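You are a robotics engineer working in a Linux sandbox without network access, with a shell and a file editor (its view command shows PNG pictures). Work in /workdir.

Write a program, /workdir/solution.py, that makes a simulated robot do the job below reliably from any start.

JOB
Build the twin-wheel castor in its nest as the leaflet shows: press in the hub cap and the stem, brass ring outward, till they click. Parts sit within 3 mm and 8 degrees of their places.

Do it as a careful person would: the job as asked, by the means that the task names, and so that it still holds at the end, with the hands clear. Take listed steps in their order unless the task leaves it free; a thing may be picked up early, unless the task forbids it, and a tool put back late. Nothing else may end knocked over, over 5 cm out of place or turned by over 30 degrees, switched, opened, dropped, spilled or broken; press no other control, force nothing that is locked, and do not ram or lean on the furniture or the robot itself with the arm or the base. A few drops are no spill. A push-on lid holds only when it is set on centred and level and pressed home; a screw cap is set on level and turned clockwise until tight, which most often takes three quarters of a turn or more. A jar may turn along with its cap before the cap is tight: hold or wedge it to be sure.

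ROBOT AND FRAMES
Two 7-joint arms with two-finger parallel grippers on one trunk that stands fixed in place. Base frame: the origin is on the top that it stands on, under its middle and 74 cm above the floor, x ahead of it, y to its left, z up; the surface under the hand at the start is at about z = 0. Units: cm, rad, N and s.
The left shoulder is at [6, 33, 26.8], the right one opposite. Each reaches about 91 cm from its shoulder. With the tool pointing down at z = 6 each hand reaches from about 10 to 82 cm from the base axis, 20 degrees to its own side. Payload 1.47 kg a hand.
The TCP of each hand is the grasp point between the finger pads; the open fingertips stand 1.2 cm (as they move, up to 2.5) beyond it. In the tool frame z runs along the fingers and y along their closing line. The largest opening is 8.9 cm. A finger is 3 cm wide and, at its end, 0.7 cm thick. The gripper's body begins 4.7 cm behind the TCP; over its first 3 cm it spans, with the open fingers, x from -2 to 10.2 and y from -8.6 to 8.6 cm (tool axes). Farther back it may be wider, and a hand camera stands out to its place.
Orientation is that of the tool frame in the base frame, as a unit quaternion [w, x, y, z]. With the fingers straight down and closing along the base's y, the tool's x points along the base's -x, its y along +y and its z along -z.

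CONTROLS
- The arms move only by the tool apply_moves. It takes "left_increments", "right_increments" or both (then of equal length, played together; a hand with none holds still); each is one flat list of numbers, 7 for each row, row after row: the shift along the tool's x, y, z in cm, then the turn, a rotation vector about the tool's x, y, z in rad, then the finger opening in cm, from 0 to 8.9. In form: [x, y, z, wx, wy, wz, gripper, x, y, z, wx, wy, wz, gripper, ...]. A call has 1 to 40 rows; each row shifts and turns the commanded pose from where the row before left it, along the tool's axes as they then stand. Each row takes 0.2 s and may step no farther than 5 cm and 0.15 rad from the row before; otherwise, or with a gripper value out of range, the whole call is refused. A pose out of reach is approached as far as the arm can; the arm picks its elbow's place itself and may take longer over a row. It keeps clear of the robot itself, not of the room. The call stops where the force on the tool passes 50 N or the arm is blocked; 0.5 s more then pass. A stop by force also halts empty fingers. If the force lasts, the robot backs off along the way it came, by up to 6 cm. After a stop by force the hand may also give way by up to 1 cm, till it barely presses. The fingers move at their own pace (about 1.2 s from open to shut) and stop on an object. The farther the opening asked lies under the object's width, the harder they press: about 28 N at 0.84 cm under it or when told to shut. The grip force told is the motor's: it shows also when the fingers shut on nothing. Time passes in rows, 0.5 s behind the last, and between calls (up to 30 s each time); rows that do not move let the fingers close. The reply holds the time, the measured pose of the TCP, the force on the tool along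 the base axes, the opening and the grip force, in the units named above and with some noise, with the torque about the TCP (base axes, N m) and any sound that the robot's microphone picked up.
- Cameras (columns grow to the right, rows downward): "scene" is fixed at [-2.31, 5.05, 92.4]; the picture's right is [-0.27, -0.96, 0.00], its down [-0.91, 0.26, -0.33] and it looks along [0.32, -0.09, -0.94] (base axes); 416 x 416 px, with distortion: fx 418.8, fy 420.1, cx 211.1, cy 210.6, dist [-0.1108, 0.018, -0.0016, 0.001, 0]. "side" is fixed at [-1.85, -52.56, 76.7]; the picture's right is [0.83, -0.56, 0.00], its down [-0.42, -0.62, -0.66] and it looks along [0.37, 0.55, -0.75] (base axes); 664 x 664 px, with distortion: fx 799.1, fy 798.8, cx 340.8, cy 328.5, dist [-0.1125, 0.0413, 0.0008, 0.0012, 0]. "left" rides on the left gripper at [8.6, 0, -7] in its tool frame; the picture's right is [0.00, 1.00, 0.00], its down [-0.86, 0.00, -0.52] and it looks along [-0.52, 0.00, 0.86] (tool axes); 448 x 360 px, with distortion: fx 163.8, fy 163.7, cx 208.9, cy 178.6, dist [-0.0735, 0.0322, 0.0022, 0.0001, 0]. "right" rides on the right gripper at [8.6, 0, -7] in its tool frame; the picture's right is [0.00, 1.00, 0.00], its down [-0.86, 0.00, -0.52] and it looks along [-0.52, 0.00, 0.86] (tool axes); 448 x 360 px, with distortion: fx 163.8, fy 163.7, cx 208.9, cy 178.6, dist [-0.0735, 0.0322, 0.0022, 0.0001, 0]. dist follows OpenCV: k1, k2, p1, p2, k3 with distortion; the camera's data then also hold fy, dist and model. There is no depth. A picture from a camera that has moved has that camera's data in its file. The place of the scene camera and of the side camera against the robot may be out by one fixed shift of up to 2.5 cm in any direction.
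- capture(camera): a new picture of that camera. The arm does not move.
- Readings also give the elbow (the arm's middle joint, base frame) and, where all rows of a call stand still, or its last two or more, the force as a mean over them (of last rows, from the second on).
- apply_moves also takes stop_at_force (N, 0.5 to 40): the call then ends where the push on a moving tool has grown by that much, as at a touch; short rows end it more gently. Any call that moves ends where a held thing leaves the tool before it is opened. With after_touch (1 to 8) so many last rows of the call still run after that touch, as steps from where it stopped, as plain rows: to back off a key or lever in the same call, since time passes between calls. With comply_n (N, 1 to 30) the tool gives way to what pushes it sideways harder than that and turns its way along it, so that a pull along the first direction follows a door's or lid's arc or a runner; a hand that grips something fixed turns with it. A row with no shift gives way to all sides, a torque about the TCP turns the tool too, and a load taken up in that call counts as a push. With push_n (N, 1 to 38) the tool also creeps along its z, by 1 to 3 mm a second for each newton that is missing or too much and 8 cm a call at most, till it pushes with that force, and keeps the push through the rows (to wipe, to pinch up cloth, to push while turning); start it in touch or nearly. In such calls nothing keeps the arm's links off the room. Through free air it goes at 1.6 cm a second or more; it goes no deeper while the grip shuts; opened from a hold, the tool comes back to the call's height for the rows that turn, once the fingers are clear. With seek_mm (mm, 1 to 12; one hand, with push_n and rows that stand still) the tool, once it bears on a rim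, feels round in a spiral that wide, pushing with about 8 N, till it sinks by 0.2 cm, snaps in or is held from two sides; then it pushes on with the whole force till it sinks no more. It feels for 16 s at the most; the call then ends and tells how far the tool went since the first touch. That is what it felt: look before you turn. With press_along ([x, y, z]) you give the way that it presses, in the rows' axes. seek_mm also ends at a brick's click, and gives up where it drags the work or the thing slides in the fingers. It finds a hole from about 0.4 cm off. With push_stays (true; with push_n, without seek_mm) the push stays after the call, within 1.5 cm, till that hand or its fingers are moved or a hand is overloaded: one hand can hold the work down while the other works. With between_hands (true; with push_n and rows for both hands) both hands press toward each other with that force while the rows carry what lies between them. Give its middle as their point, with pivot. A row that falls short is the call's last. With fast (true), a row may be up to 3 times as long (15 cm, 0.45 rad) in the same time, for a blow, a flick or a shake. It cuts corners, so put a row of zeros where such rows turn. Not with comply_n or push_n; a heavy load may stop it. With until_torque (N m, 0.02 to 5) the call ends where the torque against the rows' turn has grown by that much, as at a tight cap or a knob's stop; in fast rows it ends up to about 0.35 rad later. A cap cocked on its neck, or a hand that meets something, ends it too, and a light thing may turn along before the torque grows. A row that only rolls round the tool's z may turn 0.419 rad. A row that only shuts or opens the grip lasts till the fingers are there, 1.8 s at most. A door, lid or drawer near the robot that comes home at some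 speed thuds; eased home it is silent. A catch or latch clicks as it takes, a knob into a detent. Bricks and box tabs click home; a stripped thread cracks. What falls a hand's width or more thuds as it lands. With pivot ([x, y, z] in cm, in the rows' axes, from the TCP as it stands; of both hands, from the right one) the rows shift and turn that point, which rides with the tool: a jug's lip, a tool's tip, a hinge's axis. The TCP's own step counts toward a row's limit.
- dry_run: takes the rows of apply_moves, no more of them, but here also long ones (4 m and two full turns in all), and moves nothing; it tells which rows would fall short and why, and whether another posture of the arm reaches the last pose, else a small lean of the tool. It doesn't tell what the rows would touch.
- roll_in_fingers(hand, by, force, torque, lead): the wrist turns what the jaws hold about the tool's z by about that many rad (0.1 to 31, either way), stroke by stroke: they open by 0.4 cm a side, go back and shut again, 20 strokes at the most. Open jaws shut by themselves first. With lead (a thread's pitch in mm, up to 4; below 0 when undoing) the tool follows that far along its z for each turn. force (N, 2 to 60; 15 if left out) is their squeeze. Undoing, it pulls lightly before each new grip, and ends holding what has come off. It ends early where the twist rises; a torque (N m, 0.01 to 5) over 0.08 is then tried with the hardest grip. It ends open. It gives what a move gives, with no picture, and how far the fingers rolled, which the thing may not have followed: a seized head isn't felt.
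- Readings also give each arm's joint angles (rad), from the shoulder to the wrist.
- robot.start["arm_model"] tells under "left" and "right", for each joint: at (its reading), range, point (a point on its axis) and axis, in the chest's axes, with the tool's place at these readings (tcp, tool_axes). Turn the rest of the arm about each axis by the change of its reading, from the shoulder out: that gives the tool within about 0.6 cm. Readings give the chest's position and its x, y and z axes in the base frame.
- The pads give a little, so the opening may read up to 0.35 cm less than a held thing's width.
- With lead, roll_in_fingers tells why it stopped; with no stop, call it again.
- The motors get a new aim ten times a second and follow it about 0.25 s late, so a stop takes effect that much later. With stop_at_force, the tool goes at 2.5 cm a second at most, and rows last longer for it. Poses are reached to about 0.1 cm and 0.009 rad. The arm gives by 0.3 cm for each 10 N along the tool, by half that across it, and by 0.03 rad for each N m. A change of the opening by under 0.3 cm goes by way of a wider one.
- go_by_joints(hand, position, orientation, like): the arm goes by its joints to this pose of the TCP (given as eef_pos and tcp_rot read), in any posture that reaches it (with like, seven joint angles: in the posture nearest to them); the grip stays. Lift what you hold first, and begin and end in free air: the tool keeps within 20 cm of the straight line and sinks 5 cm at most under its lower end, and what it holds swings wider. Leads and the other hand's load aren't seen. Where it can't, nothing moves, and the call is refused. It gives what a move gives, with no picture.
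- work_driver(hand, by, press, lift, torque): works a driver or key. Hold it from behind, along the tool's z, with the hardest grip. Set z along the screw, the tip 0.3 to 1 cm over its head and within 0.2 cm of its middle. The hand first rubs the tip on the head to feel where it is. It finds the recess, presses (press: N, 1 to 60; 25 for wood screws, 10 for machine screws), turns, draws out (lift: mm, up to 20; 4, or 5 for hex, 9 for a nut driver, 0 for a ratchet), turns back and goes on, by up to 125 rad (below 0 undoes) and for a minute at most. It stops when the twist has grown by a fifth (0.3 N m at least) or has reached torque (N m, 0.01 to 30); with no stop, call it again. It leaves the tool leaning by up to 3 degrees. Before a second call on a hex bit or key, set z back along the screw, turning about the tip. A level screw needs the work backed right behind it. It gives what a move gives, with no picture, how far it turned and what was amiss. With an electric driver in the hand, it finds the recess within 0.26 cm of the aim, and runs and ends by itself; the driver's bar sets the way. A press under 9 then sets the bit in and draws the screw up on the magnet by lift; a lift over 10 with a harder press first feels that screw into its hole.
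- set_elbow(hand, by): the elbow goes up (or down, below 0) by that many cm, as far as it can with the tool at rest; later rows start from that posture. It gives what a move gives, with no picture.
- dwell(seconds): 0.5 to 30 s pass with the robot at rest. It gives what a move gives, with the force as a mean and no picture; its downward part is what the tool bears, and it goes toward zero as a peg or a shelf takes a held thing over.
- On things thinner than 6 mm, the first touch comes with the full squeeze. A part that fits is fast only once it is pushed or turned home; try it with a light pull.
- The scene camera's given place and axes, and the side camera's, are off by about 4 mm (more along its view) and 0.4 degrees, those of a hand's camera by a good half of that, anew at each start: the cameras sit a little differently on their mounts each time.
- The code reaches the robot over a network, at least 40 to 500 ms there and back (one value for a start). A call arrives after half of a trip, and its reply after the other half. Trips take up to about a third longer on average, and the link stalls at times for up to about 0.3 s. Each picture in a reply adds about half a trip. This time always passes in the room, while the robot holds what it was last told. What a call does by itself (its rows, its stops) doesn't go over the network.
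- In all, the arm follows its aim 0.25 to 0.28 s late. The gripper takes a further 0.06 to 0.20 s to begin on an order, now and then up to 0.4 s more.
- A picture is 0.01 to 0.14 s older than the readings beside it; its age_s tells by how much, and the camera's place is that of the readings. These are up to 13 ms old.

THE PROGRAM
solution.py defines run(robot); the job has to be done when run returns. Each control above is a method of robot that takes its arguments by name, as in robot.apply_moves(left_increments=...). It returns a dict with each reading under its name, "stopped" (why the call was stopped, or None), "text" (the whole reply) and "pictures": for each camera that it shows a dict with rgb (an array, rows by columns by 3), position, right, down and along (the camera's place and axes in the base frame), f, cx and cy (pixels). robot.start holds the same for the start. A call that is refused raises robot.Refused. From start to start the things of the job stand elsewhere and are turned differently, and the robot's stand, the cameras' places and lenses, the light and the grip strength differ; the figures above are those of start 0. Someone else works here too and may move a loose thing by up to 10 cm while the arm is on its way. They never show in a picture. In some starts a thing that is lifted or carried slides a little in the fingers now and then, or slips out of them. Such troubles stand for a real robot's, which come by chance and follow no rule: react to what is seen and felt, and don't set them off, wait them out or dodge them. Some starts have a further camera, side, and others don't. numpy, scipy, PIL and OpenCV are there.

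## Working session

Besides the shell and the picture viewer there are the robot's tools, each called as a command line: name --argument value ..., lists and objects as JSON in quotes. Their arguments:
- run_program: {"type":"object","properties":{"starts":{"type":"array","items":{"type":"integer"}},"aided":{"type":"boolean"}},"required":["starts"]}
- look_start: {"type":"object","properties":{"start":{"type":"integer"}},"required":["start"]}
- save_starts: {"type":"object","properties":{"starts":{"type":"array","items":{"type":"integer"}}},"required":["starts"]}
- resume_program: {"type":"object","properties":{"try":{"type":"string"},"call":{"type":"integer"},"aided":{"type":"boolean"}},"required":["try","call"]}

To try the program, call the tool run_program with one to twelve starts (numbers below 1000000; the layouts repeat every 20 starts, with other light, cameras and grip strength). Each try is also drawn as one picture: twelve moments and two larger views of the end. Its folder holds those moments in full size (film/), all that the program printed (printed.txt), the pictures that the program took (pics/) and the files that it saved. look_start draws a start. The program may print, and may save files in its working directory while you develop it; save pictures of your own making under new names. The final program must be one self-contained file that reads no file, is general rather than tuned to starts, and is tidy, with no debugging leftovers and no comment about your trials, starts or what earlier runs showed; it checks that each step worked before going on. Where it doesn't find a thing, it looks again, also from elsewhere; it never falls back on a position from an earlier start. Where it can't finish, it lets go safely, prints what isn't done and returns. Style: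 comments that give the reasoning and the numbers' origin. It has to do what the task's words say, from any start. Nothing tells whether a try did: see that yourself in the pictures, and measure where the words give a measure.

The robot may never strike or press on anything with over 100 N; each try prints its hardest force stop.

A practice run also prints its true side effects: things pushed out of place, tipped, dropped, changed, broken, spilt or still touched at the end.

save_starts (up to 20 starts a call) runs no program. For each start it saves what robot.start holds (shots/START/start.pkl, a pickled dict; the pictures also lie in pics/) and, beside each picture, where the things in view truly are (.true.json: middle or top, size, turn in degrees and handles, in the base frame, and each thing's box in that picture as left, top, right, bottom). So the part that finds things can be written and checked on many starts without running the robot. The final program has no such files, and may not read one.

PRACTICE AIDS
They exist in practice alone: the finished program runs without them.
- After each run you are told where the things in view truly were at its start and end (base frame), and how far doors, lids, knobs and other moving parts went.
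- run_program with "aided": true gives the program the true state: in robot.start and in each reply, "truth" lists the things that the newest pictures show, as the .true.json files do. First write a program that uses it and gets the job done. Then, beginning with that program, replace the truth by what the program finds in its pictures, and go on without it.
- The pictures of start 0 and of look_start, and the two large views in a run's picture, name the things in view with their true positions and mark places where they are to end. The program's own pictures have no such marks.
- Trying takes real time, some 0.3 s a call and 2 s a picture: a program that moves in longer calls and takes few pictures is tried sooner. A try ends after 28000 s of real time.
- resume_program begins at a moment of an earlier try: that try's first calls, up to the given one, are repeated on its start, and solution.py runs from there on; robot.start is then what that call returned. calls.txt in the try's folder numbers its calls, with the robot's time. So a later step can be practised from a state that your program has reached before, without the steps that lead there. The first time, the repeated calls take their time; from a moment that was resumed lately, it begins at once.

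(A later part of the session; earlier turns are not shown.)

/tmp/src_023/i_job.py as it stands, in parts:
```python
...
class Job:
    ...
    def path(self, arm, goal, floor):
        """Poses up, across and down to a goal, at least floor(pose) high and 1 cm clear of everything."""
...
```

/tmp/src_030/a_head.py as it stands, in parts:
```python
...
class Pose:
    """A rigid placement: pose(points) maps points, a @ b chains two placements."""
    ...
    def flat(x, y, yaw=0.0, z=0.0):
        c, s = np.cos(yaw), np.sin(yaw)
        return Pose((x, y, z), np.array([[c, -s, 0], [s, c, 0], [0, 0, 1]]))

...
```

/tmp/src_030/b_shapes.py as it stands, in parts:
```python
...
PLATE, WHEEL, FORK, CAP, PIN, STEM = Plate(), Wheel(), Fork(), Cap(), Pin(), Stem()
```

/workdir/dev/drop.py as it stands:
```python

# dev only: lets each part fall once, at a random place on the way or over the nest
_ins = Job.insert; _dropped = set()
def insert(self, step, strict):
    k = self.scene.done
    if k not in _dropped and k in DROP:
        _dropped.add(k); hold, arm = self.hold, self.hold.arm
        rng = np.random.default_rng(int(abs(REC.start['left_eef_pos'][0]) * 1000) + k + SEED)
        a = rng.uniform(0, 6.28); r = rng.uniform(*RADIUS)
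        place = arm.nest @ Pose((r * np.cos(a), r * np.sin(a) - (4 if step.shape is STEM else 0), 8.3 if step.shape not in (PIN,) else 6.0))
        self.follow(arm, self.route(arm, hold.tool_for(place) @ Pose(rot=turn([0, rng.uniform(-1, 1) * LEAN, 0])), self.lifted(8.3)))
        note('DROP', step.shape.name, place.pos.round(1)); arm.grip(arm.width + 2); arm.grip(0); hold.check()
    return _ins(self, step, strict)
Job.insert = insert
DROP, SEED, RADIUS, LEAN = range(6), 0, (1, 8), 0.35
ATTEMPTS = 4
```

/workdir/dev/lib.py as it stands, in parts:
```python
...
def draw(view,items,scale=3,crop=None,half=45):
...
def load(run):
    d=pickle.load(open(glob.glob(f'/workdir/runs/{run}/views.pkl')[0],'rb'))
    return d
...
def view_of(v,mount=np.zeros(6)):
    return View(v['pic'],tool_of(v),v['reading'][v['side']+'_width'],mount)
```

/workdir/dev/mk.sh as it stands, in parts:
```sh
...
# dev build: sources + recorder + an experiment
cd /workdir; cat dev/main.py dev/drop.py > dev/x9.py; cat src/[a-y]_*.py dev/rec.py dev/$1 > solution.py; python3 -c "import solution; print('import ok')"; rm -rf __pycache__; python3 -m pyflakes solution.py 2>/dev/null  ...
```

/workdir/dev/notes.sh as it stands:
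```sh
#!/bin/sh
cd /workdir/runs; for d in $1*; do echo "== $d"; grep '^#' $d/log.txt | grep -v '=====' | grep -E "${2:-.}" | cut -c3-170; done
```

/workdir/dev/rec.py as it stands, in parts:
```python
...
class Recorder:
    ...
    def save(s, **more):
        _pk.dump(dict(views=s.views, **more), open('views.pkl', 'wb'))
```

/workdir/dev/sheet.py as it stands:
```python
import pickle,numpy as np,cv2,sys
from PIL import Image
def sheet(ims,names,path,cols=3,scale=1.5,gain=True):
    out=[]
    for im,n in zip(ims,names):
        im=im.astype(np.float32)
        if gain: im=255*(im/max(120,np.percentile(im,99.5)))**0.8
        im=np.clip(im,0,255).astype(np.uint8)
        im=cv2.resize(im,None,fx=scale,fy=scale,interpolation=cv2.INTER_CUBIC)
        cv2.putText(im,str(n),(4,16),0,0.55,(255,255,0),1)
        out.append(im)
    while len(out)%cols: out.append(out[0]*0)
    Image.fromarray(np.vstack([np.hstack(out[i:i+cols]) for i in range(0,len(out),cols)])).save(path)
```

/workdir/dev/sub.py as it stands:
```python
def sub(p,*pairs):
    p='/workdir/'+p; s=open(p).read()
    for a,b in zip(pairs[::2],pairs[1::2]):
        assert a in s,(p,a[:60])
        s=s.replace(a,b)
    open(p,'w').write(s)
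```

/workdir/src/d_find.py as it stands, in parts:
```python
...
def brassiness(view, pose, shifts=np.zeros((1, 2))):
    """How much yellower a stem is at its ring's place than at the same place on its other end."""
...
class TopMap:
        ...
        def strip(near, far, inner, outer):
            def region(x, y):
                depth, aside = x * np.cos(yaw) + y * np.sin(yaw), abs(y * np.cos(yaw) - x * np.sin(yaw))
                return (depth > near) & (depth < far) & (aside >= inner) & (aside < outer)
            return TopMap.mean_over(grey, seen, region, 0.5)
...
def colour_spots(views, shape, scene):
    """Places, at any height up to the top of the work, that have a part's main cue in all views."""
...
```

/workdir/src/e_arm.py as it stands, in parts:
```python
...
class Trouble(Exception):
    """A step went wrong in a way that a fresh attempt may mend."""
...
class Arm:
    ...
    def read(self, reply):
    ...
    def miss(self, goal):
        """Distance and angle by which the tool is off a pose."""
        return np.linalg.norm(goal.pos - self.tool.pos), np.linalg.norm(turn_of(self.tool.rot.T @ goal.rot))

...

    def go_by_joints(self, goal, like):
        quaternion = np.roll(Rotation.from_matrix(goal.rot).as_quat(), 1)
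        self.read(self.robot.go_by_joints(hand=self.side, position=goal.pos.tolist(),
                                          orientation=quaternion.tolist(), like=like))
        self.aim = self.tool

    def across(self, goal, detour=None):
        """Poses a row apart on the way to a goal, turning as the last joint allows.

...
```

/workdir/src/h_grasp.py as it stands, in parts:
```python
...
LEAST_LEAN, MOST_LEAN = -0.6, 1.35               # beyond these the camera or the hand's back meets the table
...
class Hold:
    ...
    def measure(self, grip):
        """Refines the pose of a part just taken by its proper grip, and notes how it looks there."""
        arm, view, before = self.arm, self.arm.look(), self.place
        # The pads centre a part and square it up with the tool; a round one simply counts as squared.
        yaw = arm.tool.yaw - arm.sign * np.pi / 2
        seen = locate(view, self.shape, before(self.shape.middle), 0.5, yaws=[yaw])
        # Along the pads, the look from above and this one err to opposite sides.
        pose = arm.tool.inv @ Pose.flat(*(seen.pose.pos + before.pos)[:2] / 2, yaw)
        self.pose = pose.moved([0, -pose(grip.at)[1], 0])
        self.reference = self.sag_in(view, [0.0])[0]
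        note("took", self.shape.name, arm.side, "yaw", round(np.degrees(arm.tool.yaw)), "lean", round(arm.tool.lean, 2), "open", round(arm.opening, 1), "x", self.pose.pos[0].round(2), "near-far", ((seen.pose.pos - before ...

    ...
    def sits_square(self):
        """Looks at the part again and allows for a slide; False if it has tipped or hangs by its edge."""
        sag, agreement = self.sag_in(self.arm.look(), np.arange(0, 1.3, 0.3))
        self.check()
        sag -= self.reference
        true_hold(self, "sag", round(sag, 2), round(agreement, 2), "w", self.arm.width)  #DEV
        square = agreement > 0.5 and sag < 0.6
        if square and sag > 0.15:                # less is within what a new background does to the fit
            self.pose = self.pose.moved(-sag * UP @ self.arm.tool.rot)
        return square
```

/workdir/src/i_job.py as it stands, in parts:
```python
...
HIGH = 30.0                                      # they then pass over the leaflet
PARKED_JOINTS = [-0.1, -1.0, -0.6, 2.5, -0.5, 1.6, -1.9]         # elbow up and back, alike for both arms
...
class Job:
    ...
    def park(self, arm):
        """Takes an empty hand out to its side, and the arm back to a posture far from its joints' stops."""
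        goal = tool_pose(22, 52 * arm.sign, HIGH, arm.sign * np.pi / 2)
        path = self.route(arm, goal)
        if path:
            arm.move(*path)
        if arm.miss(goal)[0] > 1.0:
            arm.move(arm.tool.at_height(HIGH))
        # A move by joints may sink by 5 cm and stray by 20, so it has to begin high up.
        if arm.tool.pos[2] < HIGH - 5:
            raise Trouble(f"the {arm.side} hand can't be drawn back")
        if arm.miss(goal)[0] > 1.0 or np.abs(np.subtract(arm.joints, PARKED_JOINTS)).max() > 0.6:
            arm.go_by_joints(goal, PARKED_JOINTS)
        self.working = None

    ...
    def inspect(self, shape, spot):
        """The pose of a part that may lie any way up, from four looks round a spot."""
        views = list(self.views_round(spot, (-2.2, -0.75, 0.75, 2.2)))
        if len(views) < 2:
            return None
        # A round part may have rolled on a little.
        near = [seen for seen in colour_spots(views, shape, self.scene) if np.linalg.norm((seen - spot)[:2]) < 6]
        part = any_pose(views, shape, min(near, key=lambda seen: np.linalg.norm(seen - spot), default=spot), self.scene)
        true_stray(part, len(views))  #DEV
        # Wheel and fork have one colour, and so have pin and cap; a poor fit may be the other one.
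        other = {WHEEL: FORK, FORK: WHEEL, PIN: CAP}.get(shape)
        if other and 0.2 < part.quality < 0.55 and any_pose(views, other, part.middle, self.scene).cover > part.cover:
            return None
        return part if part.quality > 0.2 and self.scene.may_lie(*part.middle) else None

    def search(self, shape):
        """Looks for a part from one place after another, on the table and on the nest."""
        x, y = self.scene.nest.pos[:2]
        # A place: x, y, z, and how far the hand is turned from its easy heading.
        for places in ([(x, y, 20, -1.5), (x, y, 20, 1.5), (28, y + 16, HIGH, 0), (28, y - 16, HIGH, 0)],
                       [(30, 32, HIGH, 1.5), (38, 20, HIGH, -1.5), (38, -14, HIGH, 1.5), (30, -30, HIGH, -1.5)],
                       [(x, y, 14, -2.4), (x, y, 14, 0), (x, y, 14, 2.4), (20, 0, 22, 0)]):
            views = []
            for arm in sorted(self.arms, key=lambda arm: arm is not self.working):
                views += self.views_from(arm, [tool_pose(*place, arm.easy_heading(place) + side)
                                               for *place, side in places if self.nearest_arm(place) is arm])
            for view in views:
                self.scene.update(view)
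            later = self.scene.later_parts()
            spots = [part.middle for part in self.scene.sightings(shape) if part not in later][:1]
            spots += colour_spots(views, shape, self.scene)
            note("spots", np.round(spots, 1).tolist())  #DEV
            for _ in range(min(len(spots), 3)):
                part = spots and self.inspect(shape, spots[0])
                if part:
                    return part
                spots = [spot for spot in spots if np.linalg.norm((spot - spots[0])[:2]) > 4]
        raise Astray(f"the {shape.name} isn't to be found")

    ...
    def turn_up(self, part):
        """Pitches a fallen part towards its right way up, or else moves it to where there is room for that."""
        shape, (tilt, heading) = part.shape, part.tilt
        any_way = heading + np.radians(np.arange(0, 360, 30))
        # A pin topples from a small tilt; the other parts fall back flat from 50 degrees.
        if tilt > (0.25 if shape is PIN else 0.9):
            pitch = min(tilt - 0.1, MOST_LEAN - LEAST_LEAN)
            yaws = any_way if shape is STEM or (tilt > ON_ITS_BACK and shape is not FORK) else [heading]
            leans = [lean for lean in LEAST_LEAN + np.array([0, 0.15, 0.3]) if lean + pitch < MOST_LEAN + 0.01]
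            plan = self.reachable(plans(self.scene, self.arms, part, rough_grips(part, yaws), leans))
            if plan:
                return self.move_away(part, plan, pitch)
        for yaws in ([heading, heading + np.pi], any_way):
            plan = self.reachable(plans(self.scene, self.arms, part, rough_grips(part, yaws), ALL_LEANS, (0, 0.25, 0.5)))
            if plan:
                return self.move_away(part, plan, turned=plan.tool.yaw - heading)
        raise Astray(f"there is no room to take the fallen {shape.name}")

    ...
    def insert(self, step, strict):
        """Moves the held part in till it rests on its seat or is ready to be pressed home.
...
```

```bash
cd /workdir/dev; python3 - <<'E'
from sub import sub
sub('src/i_job.py','''        # Wheel and fork have one colour, and so have pin and cap; a poor fit may be the other one.
        other = {WHEEL: FORK, FORK: WHEEL, PIN: CAP}.get(shape)
''','''        # Wheel and fork have one colour; a poor fit of the one may be the other.
        other = {WHEEL: FORK, FORK: WHEEL}.get(shape)
''')
sub('dev/drop.py','DROP, SEED, RADIUS, LEAN = range(6), 0, (1, 8), 0.35','DROP, SEED, RADIUS, LEAN = (2, 4, 5), 0, (2, 9), 0.1')
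E
./mk.sh x9.py
```

```text
import ok
```

run_program --starts '[8,3,16,10]' --aided true

```text
start 8: the program ran to its end; ended at 1093 s after 633 calls; force stops 0; side effects: none; picture: runs/033_start8/film.png
truly, at the start (base frame, cm): axle pin middle [36.2, 10.8, 3.0], turned -118.0 degrees; tyred wheel middle [26.1, -7.6, 0.8], turned 25.0 degrees; tyred wheel middle [26.7, -17.8, 0.8], turned -83.0 degrees; castor fork middle [36.6, 21.6, 0.9], turned 135.0 degrees; hub cap middle [18.8, 0.0, 0.6], turned 49.0 degrees; castor stem middle [33.9, -9.9, 0.7], turned -2.0 degrees; leaflet middle [56.8, -4.5, 13.3], turned -88.0 degrees
truly, at the end (base frame, cm): axle pin middle [32.9, 2.1, 3.7], turned -167.0 degrees; tyred wheel middle [32.9, 2.0, 2.0], turned 68.0 degrees; tyred wheel middle [32.9, 2.1, 5.3], turned -30.0 degrees; castor fork middle [33.4, 0.9, 3.6], turned 99.0 degrees; hub cap middle [32.9, 2.1, 6.7], turned 97.0 degrees; castor stem middle [34.7, -2.6, 3.6], turned 1.0 degrees
Step 3: the fork slipped out of the fingers.
Step 5: the hub cap slipped out of the fingers.
Step 6: the stem slipped out of the fingers.
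The castor is built.

start 3: the program ran to its end; ended at 1133 s after 652 calls; force stops 0; side effects: none; picture: runs/033_start3/film.png
truly, at the start (base frame, cm): axle pin middle [20.7, 18.6, 3.0], turned 61.0 degrees; tyred wheel middle [41.0, 4.7, 0.8], turned 147.0 degrees; tyred wheel middle [21.5, 6.8, 0.8], turned -139.0 degrees; castor fork middle [38.7, 22.2, 0.9], turned 74.0 degrees; hub cap middle [38.9, -16.0, 0.6], turned 51.0 degrees; castor stem middle [37.4, -6.3, 0.7], turned -43.0 degrees; leaflet middle [56.3, 11.9, 13.3], turned -91.0 degrees
truly, at the end (base frame, cm): axle pin middle [33.0, 2.1, 3.7], turned 31.0 degrees; tyred wheel middle [33.0, 2.1, 5.3], turned 55.0 degrees; tyred wheel middle [33.0, 2.1, 2.0], turned -153.0 degrees; castor fork middle [33.4, 0.9, 3.6], turned 97.0 degrees; hub cap middle [33.0, 2.1, 6.7], turned -25.0 degrees; castor stem middle [34.7, -2.6, 3.6], turned 180.0 degrees
Step 3: the fork slipped out of the fingers.
Step 5: the hub cap slipped out of the fingers.
Step 6: there was no room to take the stem.
Step 6: the stem slipped out of the fingers.
The castor is built.

start 16: the program ran to its end; ended at 1054 s after 630 calls; force stops 0; side effects: none; picture: runs/033_start16/film.png
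truly, at the start (base frame, cm): axle pin middle [41.7, 0.0, 3.0], turned -67.0 degrees; tyred wheel middle [32.0, 10.6, 0.8], turned 178.0 degrees; tyred wheel middle [38.6, -23.2, 0.8], turned 61.0 degrees; castor fork middle [37.1, 24.4, 0.9], turned 90.0 degrees; hub cap middle [23.7, -8.2, 0.6], turned 151.0 degrees; castor stem middle [35.1, -15.6, 0.7], turned 17.0 degrees; leaflet middle [60.6, 2.7, 13.3], turned -78.0 degrees
truly, at the end (base frame, cm): axle pin middle [32.9, 2.1, 3.7], turned -25.0 degrees; tyred wheel middle [32.9, 2.0, 2.0], turned 176.0 degrees; tyred wheel middle [33.0, 2.0, 5.3], turned 133.0 degrees; castor fork middle [33.4, 0.9, 3.6], turned 102.0 degrees; hub cap middle [32.9, 2.1, 6.7], turned -161.0 degrees; castor stem middle [34.7, -2.6, 3.6], turned 180.0 degrees
Step 3: the fork slipped out of the fingers.
Step 5: the hub cap slipped out of the fingers.
Step 6: the fingers shut at 0.0 cm, not on the stem.
Step 6: the stem slipped out of the fingers.
The castor is built.

start 10: the program ran to its end; ended at 1040 s after 545 calls; force stops 0; side effects: none; picture: runs/033_start10/film.png
truly, at the start (base frame, cm): axle pin middle [40.7, 9.2, 3.0], turned 161.0 degrees; tyred wheel middle [42.8, -4.3, 0.8], turned -80.0 degrees; tyred wheel middle [15.8, -7.3, 0.8], turned -128.0 degrees; castor fork middle [29.5, 15.2, 0.9], turned 156.0 degrees; hub cap middle [41.7, -14.0, 0.6], turned 4.0 degrees; castor stem middle [32.8, -23.8, 0.7], turned -9.0 degrees; leaflet middle [59.7, -5.7, 13.3], turned -91.0 degrees
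truly, at the end (base frame, cm): axle pin middle [33.0, -8.0, 3.7], turned 101.0 degrees; tyred wheel middle [33.0, -8.0, 5.3], turned -154.0 degrees; tyred wheel middle [33.0, -8.0, 2.0], turned -114.0 degrees; castor fork middle [33.6, -9.2, 3.7], turned 135.0 degrees; hub cap middle [49.4, -5.9, 1.2], turned 95.0 degrees; castor stem middle [32.8, -23.8, 0.7], turned -9.0 degrees; armrest sleeve middle [46.4, 82.5, 8.1], turned -87.0 degrees; swivel disc middle [34.9, 82.8, 0.4], turned -87.0 degrees
Step 2: the fingers shut at 0.01 cm, not on the wheel.
Step 3: the fork slipped out of the fingers.
Step 5: the hub cap slipped out of the fingers.
Step 5: the hub cap isn't to be found.
Step 5: the hub cap isn't to be found.
Step 5: there is no room to take the fallen hub cap.
Not put in: hub cap, stem.
```

```bash
cd /workdir; ls runs/033_start3/film | tail -4; python3 - <<'E'
import sys; sys.path.insert(0,'dev')
from lib import *
ims=[]
for run in ('033_start8','033_start3','033_start16'):
    d=load(run); r=d['views'][-1]; v=view_of(r,d['mounts'][r['side']])
    ims.append(draw(v,[],5,v.tool([1.9,0,2.0]),40))
Image.fromarray(np.hstack(ims)).save('v/a.png')
E
dev/notes.sh 033 'DROP|TROUBLE|stray|move away|set down|spots \[\]' | cut -c1-130
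```

```text
08_675s.png
09_849s.png
10_992s.png
11_1133s.png
== 033_start10
TROUBLE the fingers shut at 0.01 cm, not on the wheel
DROP fork [31.5 -0.4  8.3]
TROUBLE the fork slipped out of the fingers
stray fork v 33 4 q 0.53 [41.1 -2.8  1.2] tilt 15 true ([41.0, -2.7, 1.5], 102)
move away fork right lean 0.0 pitch 0.0 w 5.9
set down [35.  8.  0.] lean 0.0 z 2.92 low -0.26 False
stray fork v 37 4 q 0.65 [35.4  9.3  0.6] tilt 3 true ([35.3, 9.3, 0.9], 90)
DROP hub cap [39.1 -5.3  8.3]
TROUBLE the hub cap slipped out of the fingers
stray hub cap v 57 4 q 0.16 [49.8 -5.7  0.9] tilt 49 true ([49.4, -5.9, 1.2], 82)
spots []
stray hub cap v 69 4 q 0.17 [49.7 -5.7  1. ] tilt 54 true ([49.4, -5.9, 1.2], 82)
TROUBLE the hub cap isn't to be found
stray hub cap v 78 4 q 0.18 [49.7 -5.8  1. ] tilt 58 true ([49.4, -5.9, 1.2], 82)
spots []
spots []
TROUBLE the hub cap isn't to be found
stray hub cap v 95 4 q 0.24 [49.5 -5.9  1.1] tilt 91 true ([49.4, -5.9, 1.2], 82)
TROUBLE there is no room to take the fallen hub cap
== 033_start16
DROP fork [35.6  3.5  8.3]
TROUBLE the fork slipped out of the fingers
stray fork v 31 4 q 0.55 [41.6  5.   0.7] tilt 174 true ([41.7, 4.9, 0.9], 90)
move away fork right lean -0.6 pitch 1.95 w 4.9
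set down [ 41. -36.   0.] lean 1.34 z 4.19 low 1.23 False
stray fork v 35 4 q 0.67 [ 40.2 -36.8   0.7] tilt 1 true ([40.2, -36.7, 0.9], 90)
DROP hub cap [25.9  1.8  8.3]
TROUBLE the hub cap slipped out of the fingers
stray hub cap v 55 4 q 0.81 [22.2  2.9  0.5] tilt 161 true ([22.2, 2.9, 0.6], 180)
move away hub cap left lean 0.0 pitch 0.0 w 2.4
set down [19.  8.  0.] lean -0.0 z 2.89 low -0.18 False
stray hub cap v 59 4 q 0.79 [18.7  8.4  0.5] tilt 159 true ([18.7, 8.4, 0.6], 180)
move away hub cap left lean -0.6 pitch 1.95 w 2.6
set down [19. -0.  0.] lean 1.35 z 4.53 low 3.9 True
stray hub cap v 63 4 q 0.73 [17.7 -0.3  1.2] tilt 84 true ([17.7, -0.3, 1.2], 82)
move away hub cap left lean -0.3 pitch 1.36 w 2.4
set down [19.  8.  0.] lean 1.06 z 2.69 low 1.06 False
stray hub cap v 67 4 q 0.87 [18.7  8.5  0.4] tilt 26 true ([18.8, 8.5, 0.6], 0)
TROUBLE the fingers shut at 0.0 cm, not on the stem
DROP stem [28.8  0.5  8.3]
TROUBLE the stem slipped out of the fingers
stray stem v 84 4 q 0.73 [27.2 -4.4  0.4] tilt 7 true ([27.2, -4.4, 0.7], 90)
== 033_start3
DROP fork [32.1  7.   8.3]
TROUBLE the fork slipped out of the fingers
stray fork v 31 4 q 0.64 [33.7 12.6  0.7] tilt 4 true ([33.8, 12.5, 0.9], 90)
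DROP hub cap [32.7 -2.4  8.3]
TROUBLE the hub cap slipped out of the fingers
stray hub cap v 51 4 q 0.73 [30.5 -3.3  1.7] tilt 168 true ([30.5, -3.3, 1.8], 180)
move away hub cap right lean 0.0 pitch 0.0 w 2.6
set down [ 27. -15.   0.] lean -0.0 z 2.76 low -0.29 True
stray hub cap v 55 4 q 0.81 [ 26.5 -15.5   0.5] tilt 155 true ([26.4, -15.4, 0.6], 180)
move away hub cap right lean -0.6 pitch 1.95 w 2.6
set down [ 32. -18.   0.] lean 1.35 z 4.12 low 3.43 False
stray hub cap v 59 4 q -0.89 [ 31.3 -15.3   0.8] tilt 72 true ([32.9, -6.3, 1.2], 82)
stray hub cap v 67 4 q 0.67 [32.9 -6.3  1.2] tilt 82 true ([32.9, -6.3, 1.2], 82)
move away hub cap right lean 0.0 pitch 0.0 w 2.2
set down [ 27. -15.   0.] lean -0.0 z 3.19 low -0.18 True
stray hub cap v 71 4 q 0.63 [ 26.9 -15.3   1.1] tilt 93 true ([26.9, -15.2, 1.2], 90)
move away hub cap right lean -0.45 pitch 1.53 w 2.4
set down [ 32. -18.   0.] lean 1.08 z 2.72 low 1.13 False
stray hub cap v 75 4 q 0.89 [ 32.3 -18.4   0.4] tilt 25 true ([32.4, -18.3, 0.6], 0)
move away stem right lean 0.0 pitch 0.0 w 1.1
set down [ 35. -15.   0.] lean 0.0 z 2.75 low 0.01 True
TROUBLE there was no room to take the stem
DROP stem [37.3 -4.   8.3]
TROUBLE the stem slipped out of the fingers
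stray stem v 92 4 q 0.71 [ 35.6 -14.6   0.3] tilt 9 true ([35.7, -14.6, 0.7], 90)
== 033_start8
DROP fork [40.5  2.6  8.3]
TROUBLE the fork slipped out of the fingers
stray fork v 31 4 q 0.26 [41.2  3.1  1.3] tilt 87 true ([41.2, 3.1, 1.7], 128)
move away fork right lean -0.45 pitch 1.43 w 7.5
set down [19. 11.  0.] lean 0.97 z 2.44 low 1.41 False
stray fork v 35 4 q 0.64 [18.7 11.2  0.7] tilt 3 true ([18.7, 11.2, 0.9], 90)
DROP hub cap [26.  -1.9  8.3]
TROUBLE the hub cap slipped out of the fingers
stray hub cap v 55 4 q 0.6 [27.  -3.3  1.1] tilt 80 true ([27.0, -3.3, 1.2], 82)
move away hub cap right lean 0.0 pitch 0.0 w 2.2
set down [19. -6.  0.] lean -0.0 z 3.24 low -0.12 True
stray hub cap v 59 4 q 0.71 [18.4 -6.5  1.1] tilt 84 true ([18.4, -6.5, 1.2], 82)
move away hub cap right lean -0.45 pitch 1.37 w 2.4
set down [ 21. -12.   0.] lean 0.92 z 2.93 low 1.06 False
stray hub cap v 63 4 q 0.84 [ 22.2 -12.7   0.5] tilt 14 true ([22.2, -12.8, 0.6], 0)
DROP stem [29.1  4.5  8.3]
TROUBLE the stem slipped out of the fingers
stray stem v 78 4 q 0.46 [29.6  1.4  1.4] tilt 7 true ([29.6, 1.4, 1.9], 90)
move away stem left lean 0.0 pitch 0.0 w 4.7
set down [19.  2.  0.] lean -0.0 z 3.26 low -0.3 False
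stray stem v 82 4 q 0.75 [18.7  2.5  0.4] tilt 4 true ([18.7, 2.5, 0.7], 90)
```

View /workdir/v/a.png

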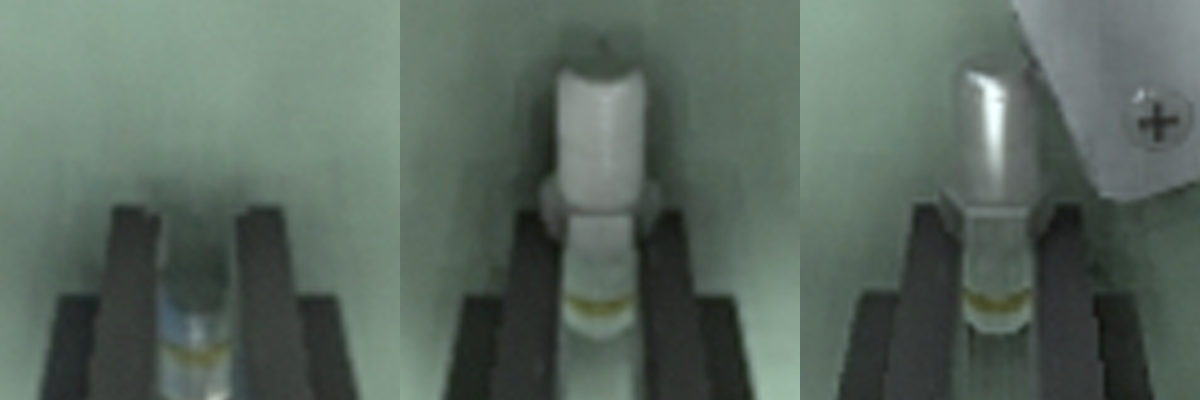

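View /workdir/runs/033_start3/film.png

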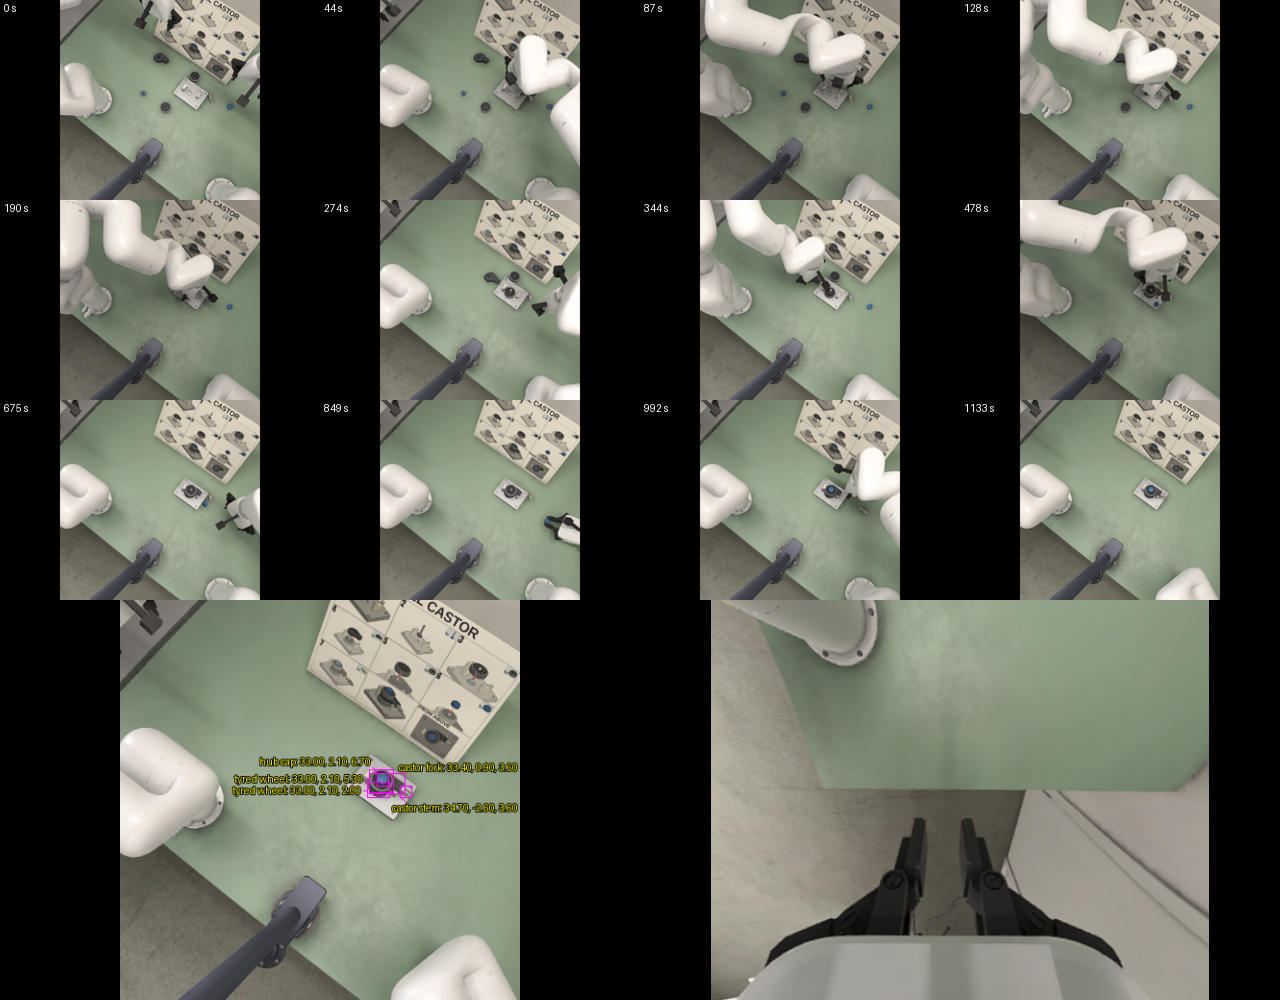

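```bash
cd /workdir; cat runs/02[4-7]_*/log.txt runs/03*_*/log.txt | grep '^# inhand' | python3 -c "
import sys,re,collections
D=collections.defaultdict(list)
for l in sys.stdin:
    m=re.match(r'# inhand (.*?) \[(.*?)\] tilt (\d+) sag (\S+) (\S+)',l)
    if not m: continue
    off=[float(x) for x in m[2].split()]; sag=float(m[4]); ag=float(m[5])
    D[m[1]].append(ag)
    if ag<0.65 or abs(sag)>0.12 or max(map(abs,off))>0.2: print(l.strip())
for k,v in D.items(): print(k,len(v),sorted(v)[:8])
"; cd dev; cat > t_q.py <<'E'
from lib import *
out=[]
for run in sorted(glob.glob('/workdir/runs/02[5-7]_*')+glob.glob('/workdir/runs/03[03]_*')):
    L=open(run+'/log.txt').read().split('\n')
    try: d=load(run.split('/')[-1])
    except Exception: continue
    for k,l in enumerate(L):
        if l.startswith('# took stem'):
            r=d['views'][int(L[k-1].split('view')[-1])]; v=view_of(r,d['mounts'][r['side']]); s=1 if r['side']=='left' else -1
            t=[t for t in r['truth'] if 'stem' in t['name']][0]
            pose=Pose.flat(*t['centre'][:2],v.tool.yaw-s*np.pi/2)
            out.append(r['side'][0]+'%.2f'%brassiness(v,pose)[0])
print(out)
E
python3 t_q.py
```

```text
# inhand hub cap [ 0.03 -0.   -0.02] tilt 0 sag -0.03 0.54 w 2.35
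# inhand wheel [-0.03  0.03  0.3 ] tilt 1 sag 0.31 0.8 w 4.95
# inhand hub cap [-0.03 -0.04  0.02] tilt 0 sag -0.04 0.44 w 2.39
# inhand hub cap [ 0.1  -0.06  0.01] tilt 0 sag 0.14 0.58 w 2.36
# inhand hub cap [ 0.09 -0.02 -0.06] tilt 0 sag -0.03 0.63 w 2.37
# inhand wheel [-0.01  0.04  0.72] tilt 1 sag 0.67 0.83 w 4.93
# inhand fork [ 0.01 -0.02  0.05] tilt 90 sag 0.01 0.61 w 4.83
# inhand hub cap [0.01 0.05 0.03] tilt 0 sag -0.05 0.46 w 2.39
# inhand wheel [ 0.02  0.06 -0.01] tilt 0 sag 0.02 0.64 w 4.98
wheel 68 [0.64, 0.68, 0.7, 0.71, 0.75, 0.76, 0.76, 0.76]
fork 34 [0.61, 0.66, 0.66, 0.66, 0.67, 0.69, 0.72, 0.72]
hub cap 33 [0.44, 0.46, 0.54, 0.58, 0.63, 0.67, 0.69, 0.69]
['r0.50', 'r0.50', 'r0.46', 'r0.41', 'r0.50', 'r0.50', 'r0.50', 'r0.50', 'r0.50', 'r0.49', 'r0.50', 'r0.50', 'r0.50', 'r0.42', 'r0.50', 'r0.50', 'r0.50', 'r0.47', 'r0.35', 'r0.50', 'r0.50', 'r0.41', 'r0.50', 'r0.34', 'r0.50', 'r0.50', 'r0.42', 'l0.26']
```

```bash
cd /workdir/dev; python3 - <<'E'
from sub import sub
sub('src/h_grasp.py','''        # Along the pads, the look''','''        if self.shape is STEM and brassiness(view, seen.pose)[0] < 0:
            raise Trouble("the stem's brass ring isn't at the end in the fingers")
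        # Along the pads, the look''','square = agreement > 0.5 and','square = agreement > 0.4 and')
sub('src/e_arm.py','''        self.read(self.robot.go_by_joints(hand=self.side, position=goal.pos.tolist(),
                                          orientation=quaternion.tolist(), like=like))
''','''        try:
            self.read(self.robot.go_by_joints(hand=self.side, position=goal.pos.tolist(),
                                              orientation=quaternion.tolist(), like=like))
        except self.robot.Refused:
            return
''','''    def go_by_joints(self, goal, like):
''','''    def go_by_joints(self, goal, like):
        """Goes to a pose in the posture nearest to some joint angles; where it can't, the arm stays as it is."""
''')
sub('src/i_job.py','''        if arm.tool.pos[2] < HIGH - 5:
            raise Trouble(f"the {arm.side} hand can't be drawn back")
        if arm.miss(goal)[0] > 1.0 or np.abs(np.subtract(arm.joints, PARKED_JOINTS)).max() > 0.6:
            arm.go_by_joints(goal, PARKED_JOINTS)
''','''        amiss = arm.miss(goal)[0] > 1.0 or np.abs(np.subtract(arm.joints, PARKED_JOINTS)).max() > 0.6
        if amiss and arm.tool.pos[2] > HIGH - 5:
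            arm.go_by_joints(goal, PARKED_JOINTS)
        if arm.miss(goal)[0] > 3.0:
            raise Trouble(f"the {arm.side} hand can't be drawn back")
''','''            pitch = min(tilt - 0.1, MOST_LEAN - LEAST_LEAN)
''','''            # The cap would stay on its rim even after the largest pitch, so it is set on it gently.
            pitch = min(tilt - 0.1, np.pi / 2 if shape is CAP else MOST_LEAN - LEAST_LEAN)
''','''            spots += colour_spots(views, shape, self.scene)
''','''            spots += colour_spots(views, shape, self.scene) if views else []
''')
E
./mk.sh main.py
```

```text
import ok
```

```bash
cd /workdir; ls; wc -l src/*.py; cat dev/mk.sh; cat dev/main.py
```

```text
dev
ov.py
ov2.py
pics
runs
shots
solution.py
src
start0
v
  146 src/a_head.py
  208 src/b_shapes.py
  206 src/c_view.py
  259 src/d_find.py
  164 src/e_arm.py
   53 src/f_calib.py
  105 src/g_scene.py
  128 src/h_grasp.py
  499 src/i_job.py
 1768 total
#!/bin/sh
# dev build: sources + recorder + an experiment
cd /workdir; cat dev/main.py dev/drop.py > dev/x9.py; cat src/[a-y]_*.py dev/rec.py dev/$1 > solution.py; python3 -c "import solution; print('import ok')"; rm -rf __pycache__; python3 -m pyflakes solution.py 2>/dev/null | head

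def note(*a): REC.note(*a)
def tag(t): REC.tag = t; REC.note('=====', t)
_run = run; _init = Job.__init__
def __init__(self, robot): _init(self, robot); REC.arms = list(self.arms)
Job.__init__ = __init__
def run(robot):
    global REC
    REC = Recorder(robot); REC.tag = 'survey'
    try: _run(REC)
    except Exception: print(_tb.format_exc()[-700:])
    REC.save(mounts={a.side: a.mount for a in REC.arms}, nests={a.side: a.nest and (a.nest.pos, a.nest.yaw) for a in REC.arms})

TRUE_NAMES={PIN:'axle pin',WHEEL:'tyred wheel',FORK:'castor fork',CAP:'hub cap',STEM:'castor stem'}
TRUE_MID={PIN:(0,0,2.95),WHEEL:(0,0,0.75),FORK:(0.5,-1.27,0.9),CAP:(0,0,0.55),STEM:(0,0,0.7)}
def true_hold(hold,*more):
    T=[t for t in (REC.truth or []) if t['name']==TRUE_NAMES[hold.shape]]
    if not T: return note('inhand',*more)
    m=(hold.place)(TRUE_MID[hold.shape]); t=min(T,key=lambda t:np.linalg.norm(t['centre']-m))
    note('inhand', hold.shape.name, ((t['centre']-m)@hold.arm.tool.rot).round(2), 'tilt', t['tilt'], *more)
def true_stray(part,n):
    T=[t for t in (REC.truth or []) if t['name']==TRUE_NAMES[part.shape]]
    m=part.pose(TRUE_MID[part.shape]); t=min(T,key=lambda t:np.linalg.norm(t['centre']-m),default=None)
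    note('stray',part.shape.name,'v',len(REC.views)-n,n,'q',round(part.quality,2),m.round(1),'tilt',round(np.degrees(part.tilt[0])),'true',t and (t['centre'],t['tilt']))
```

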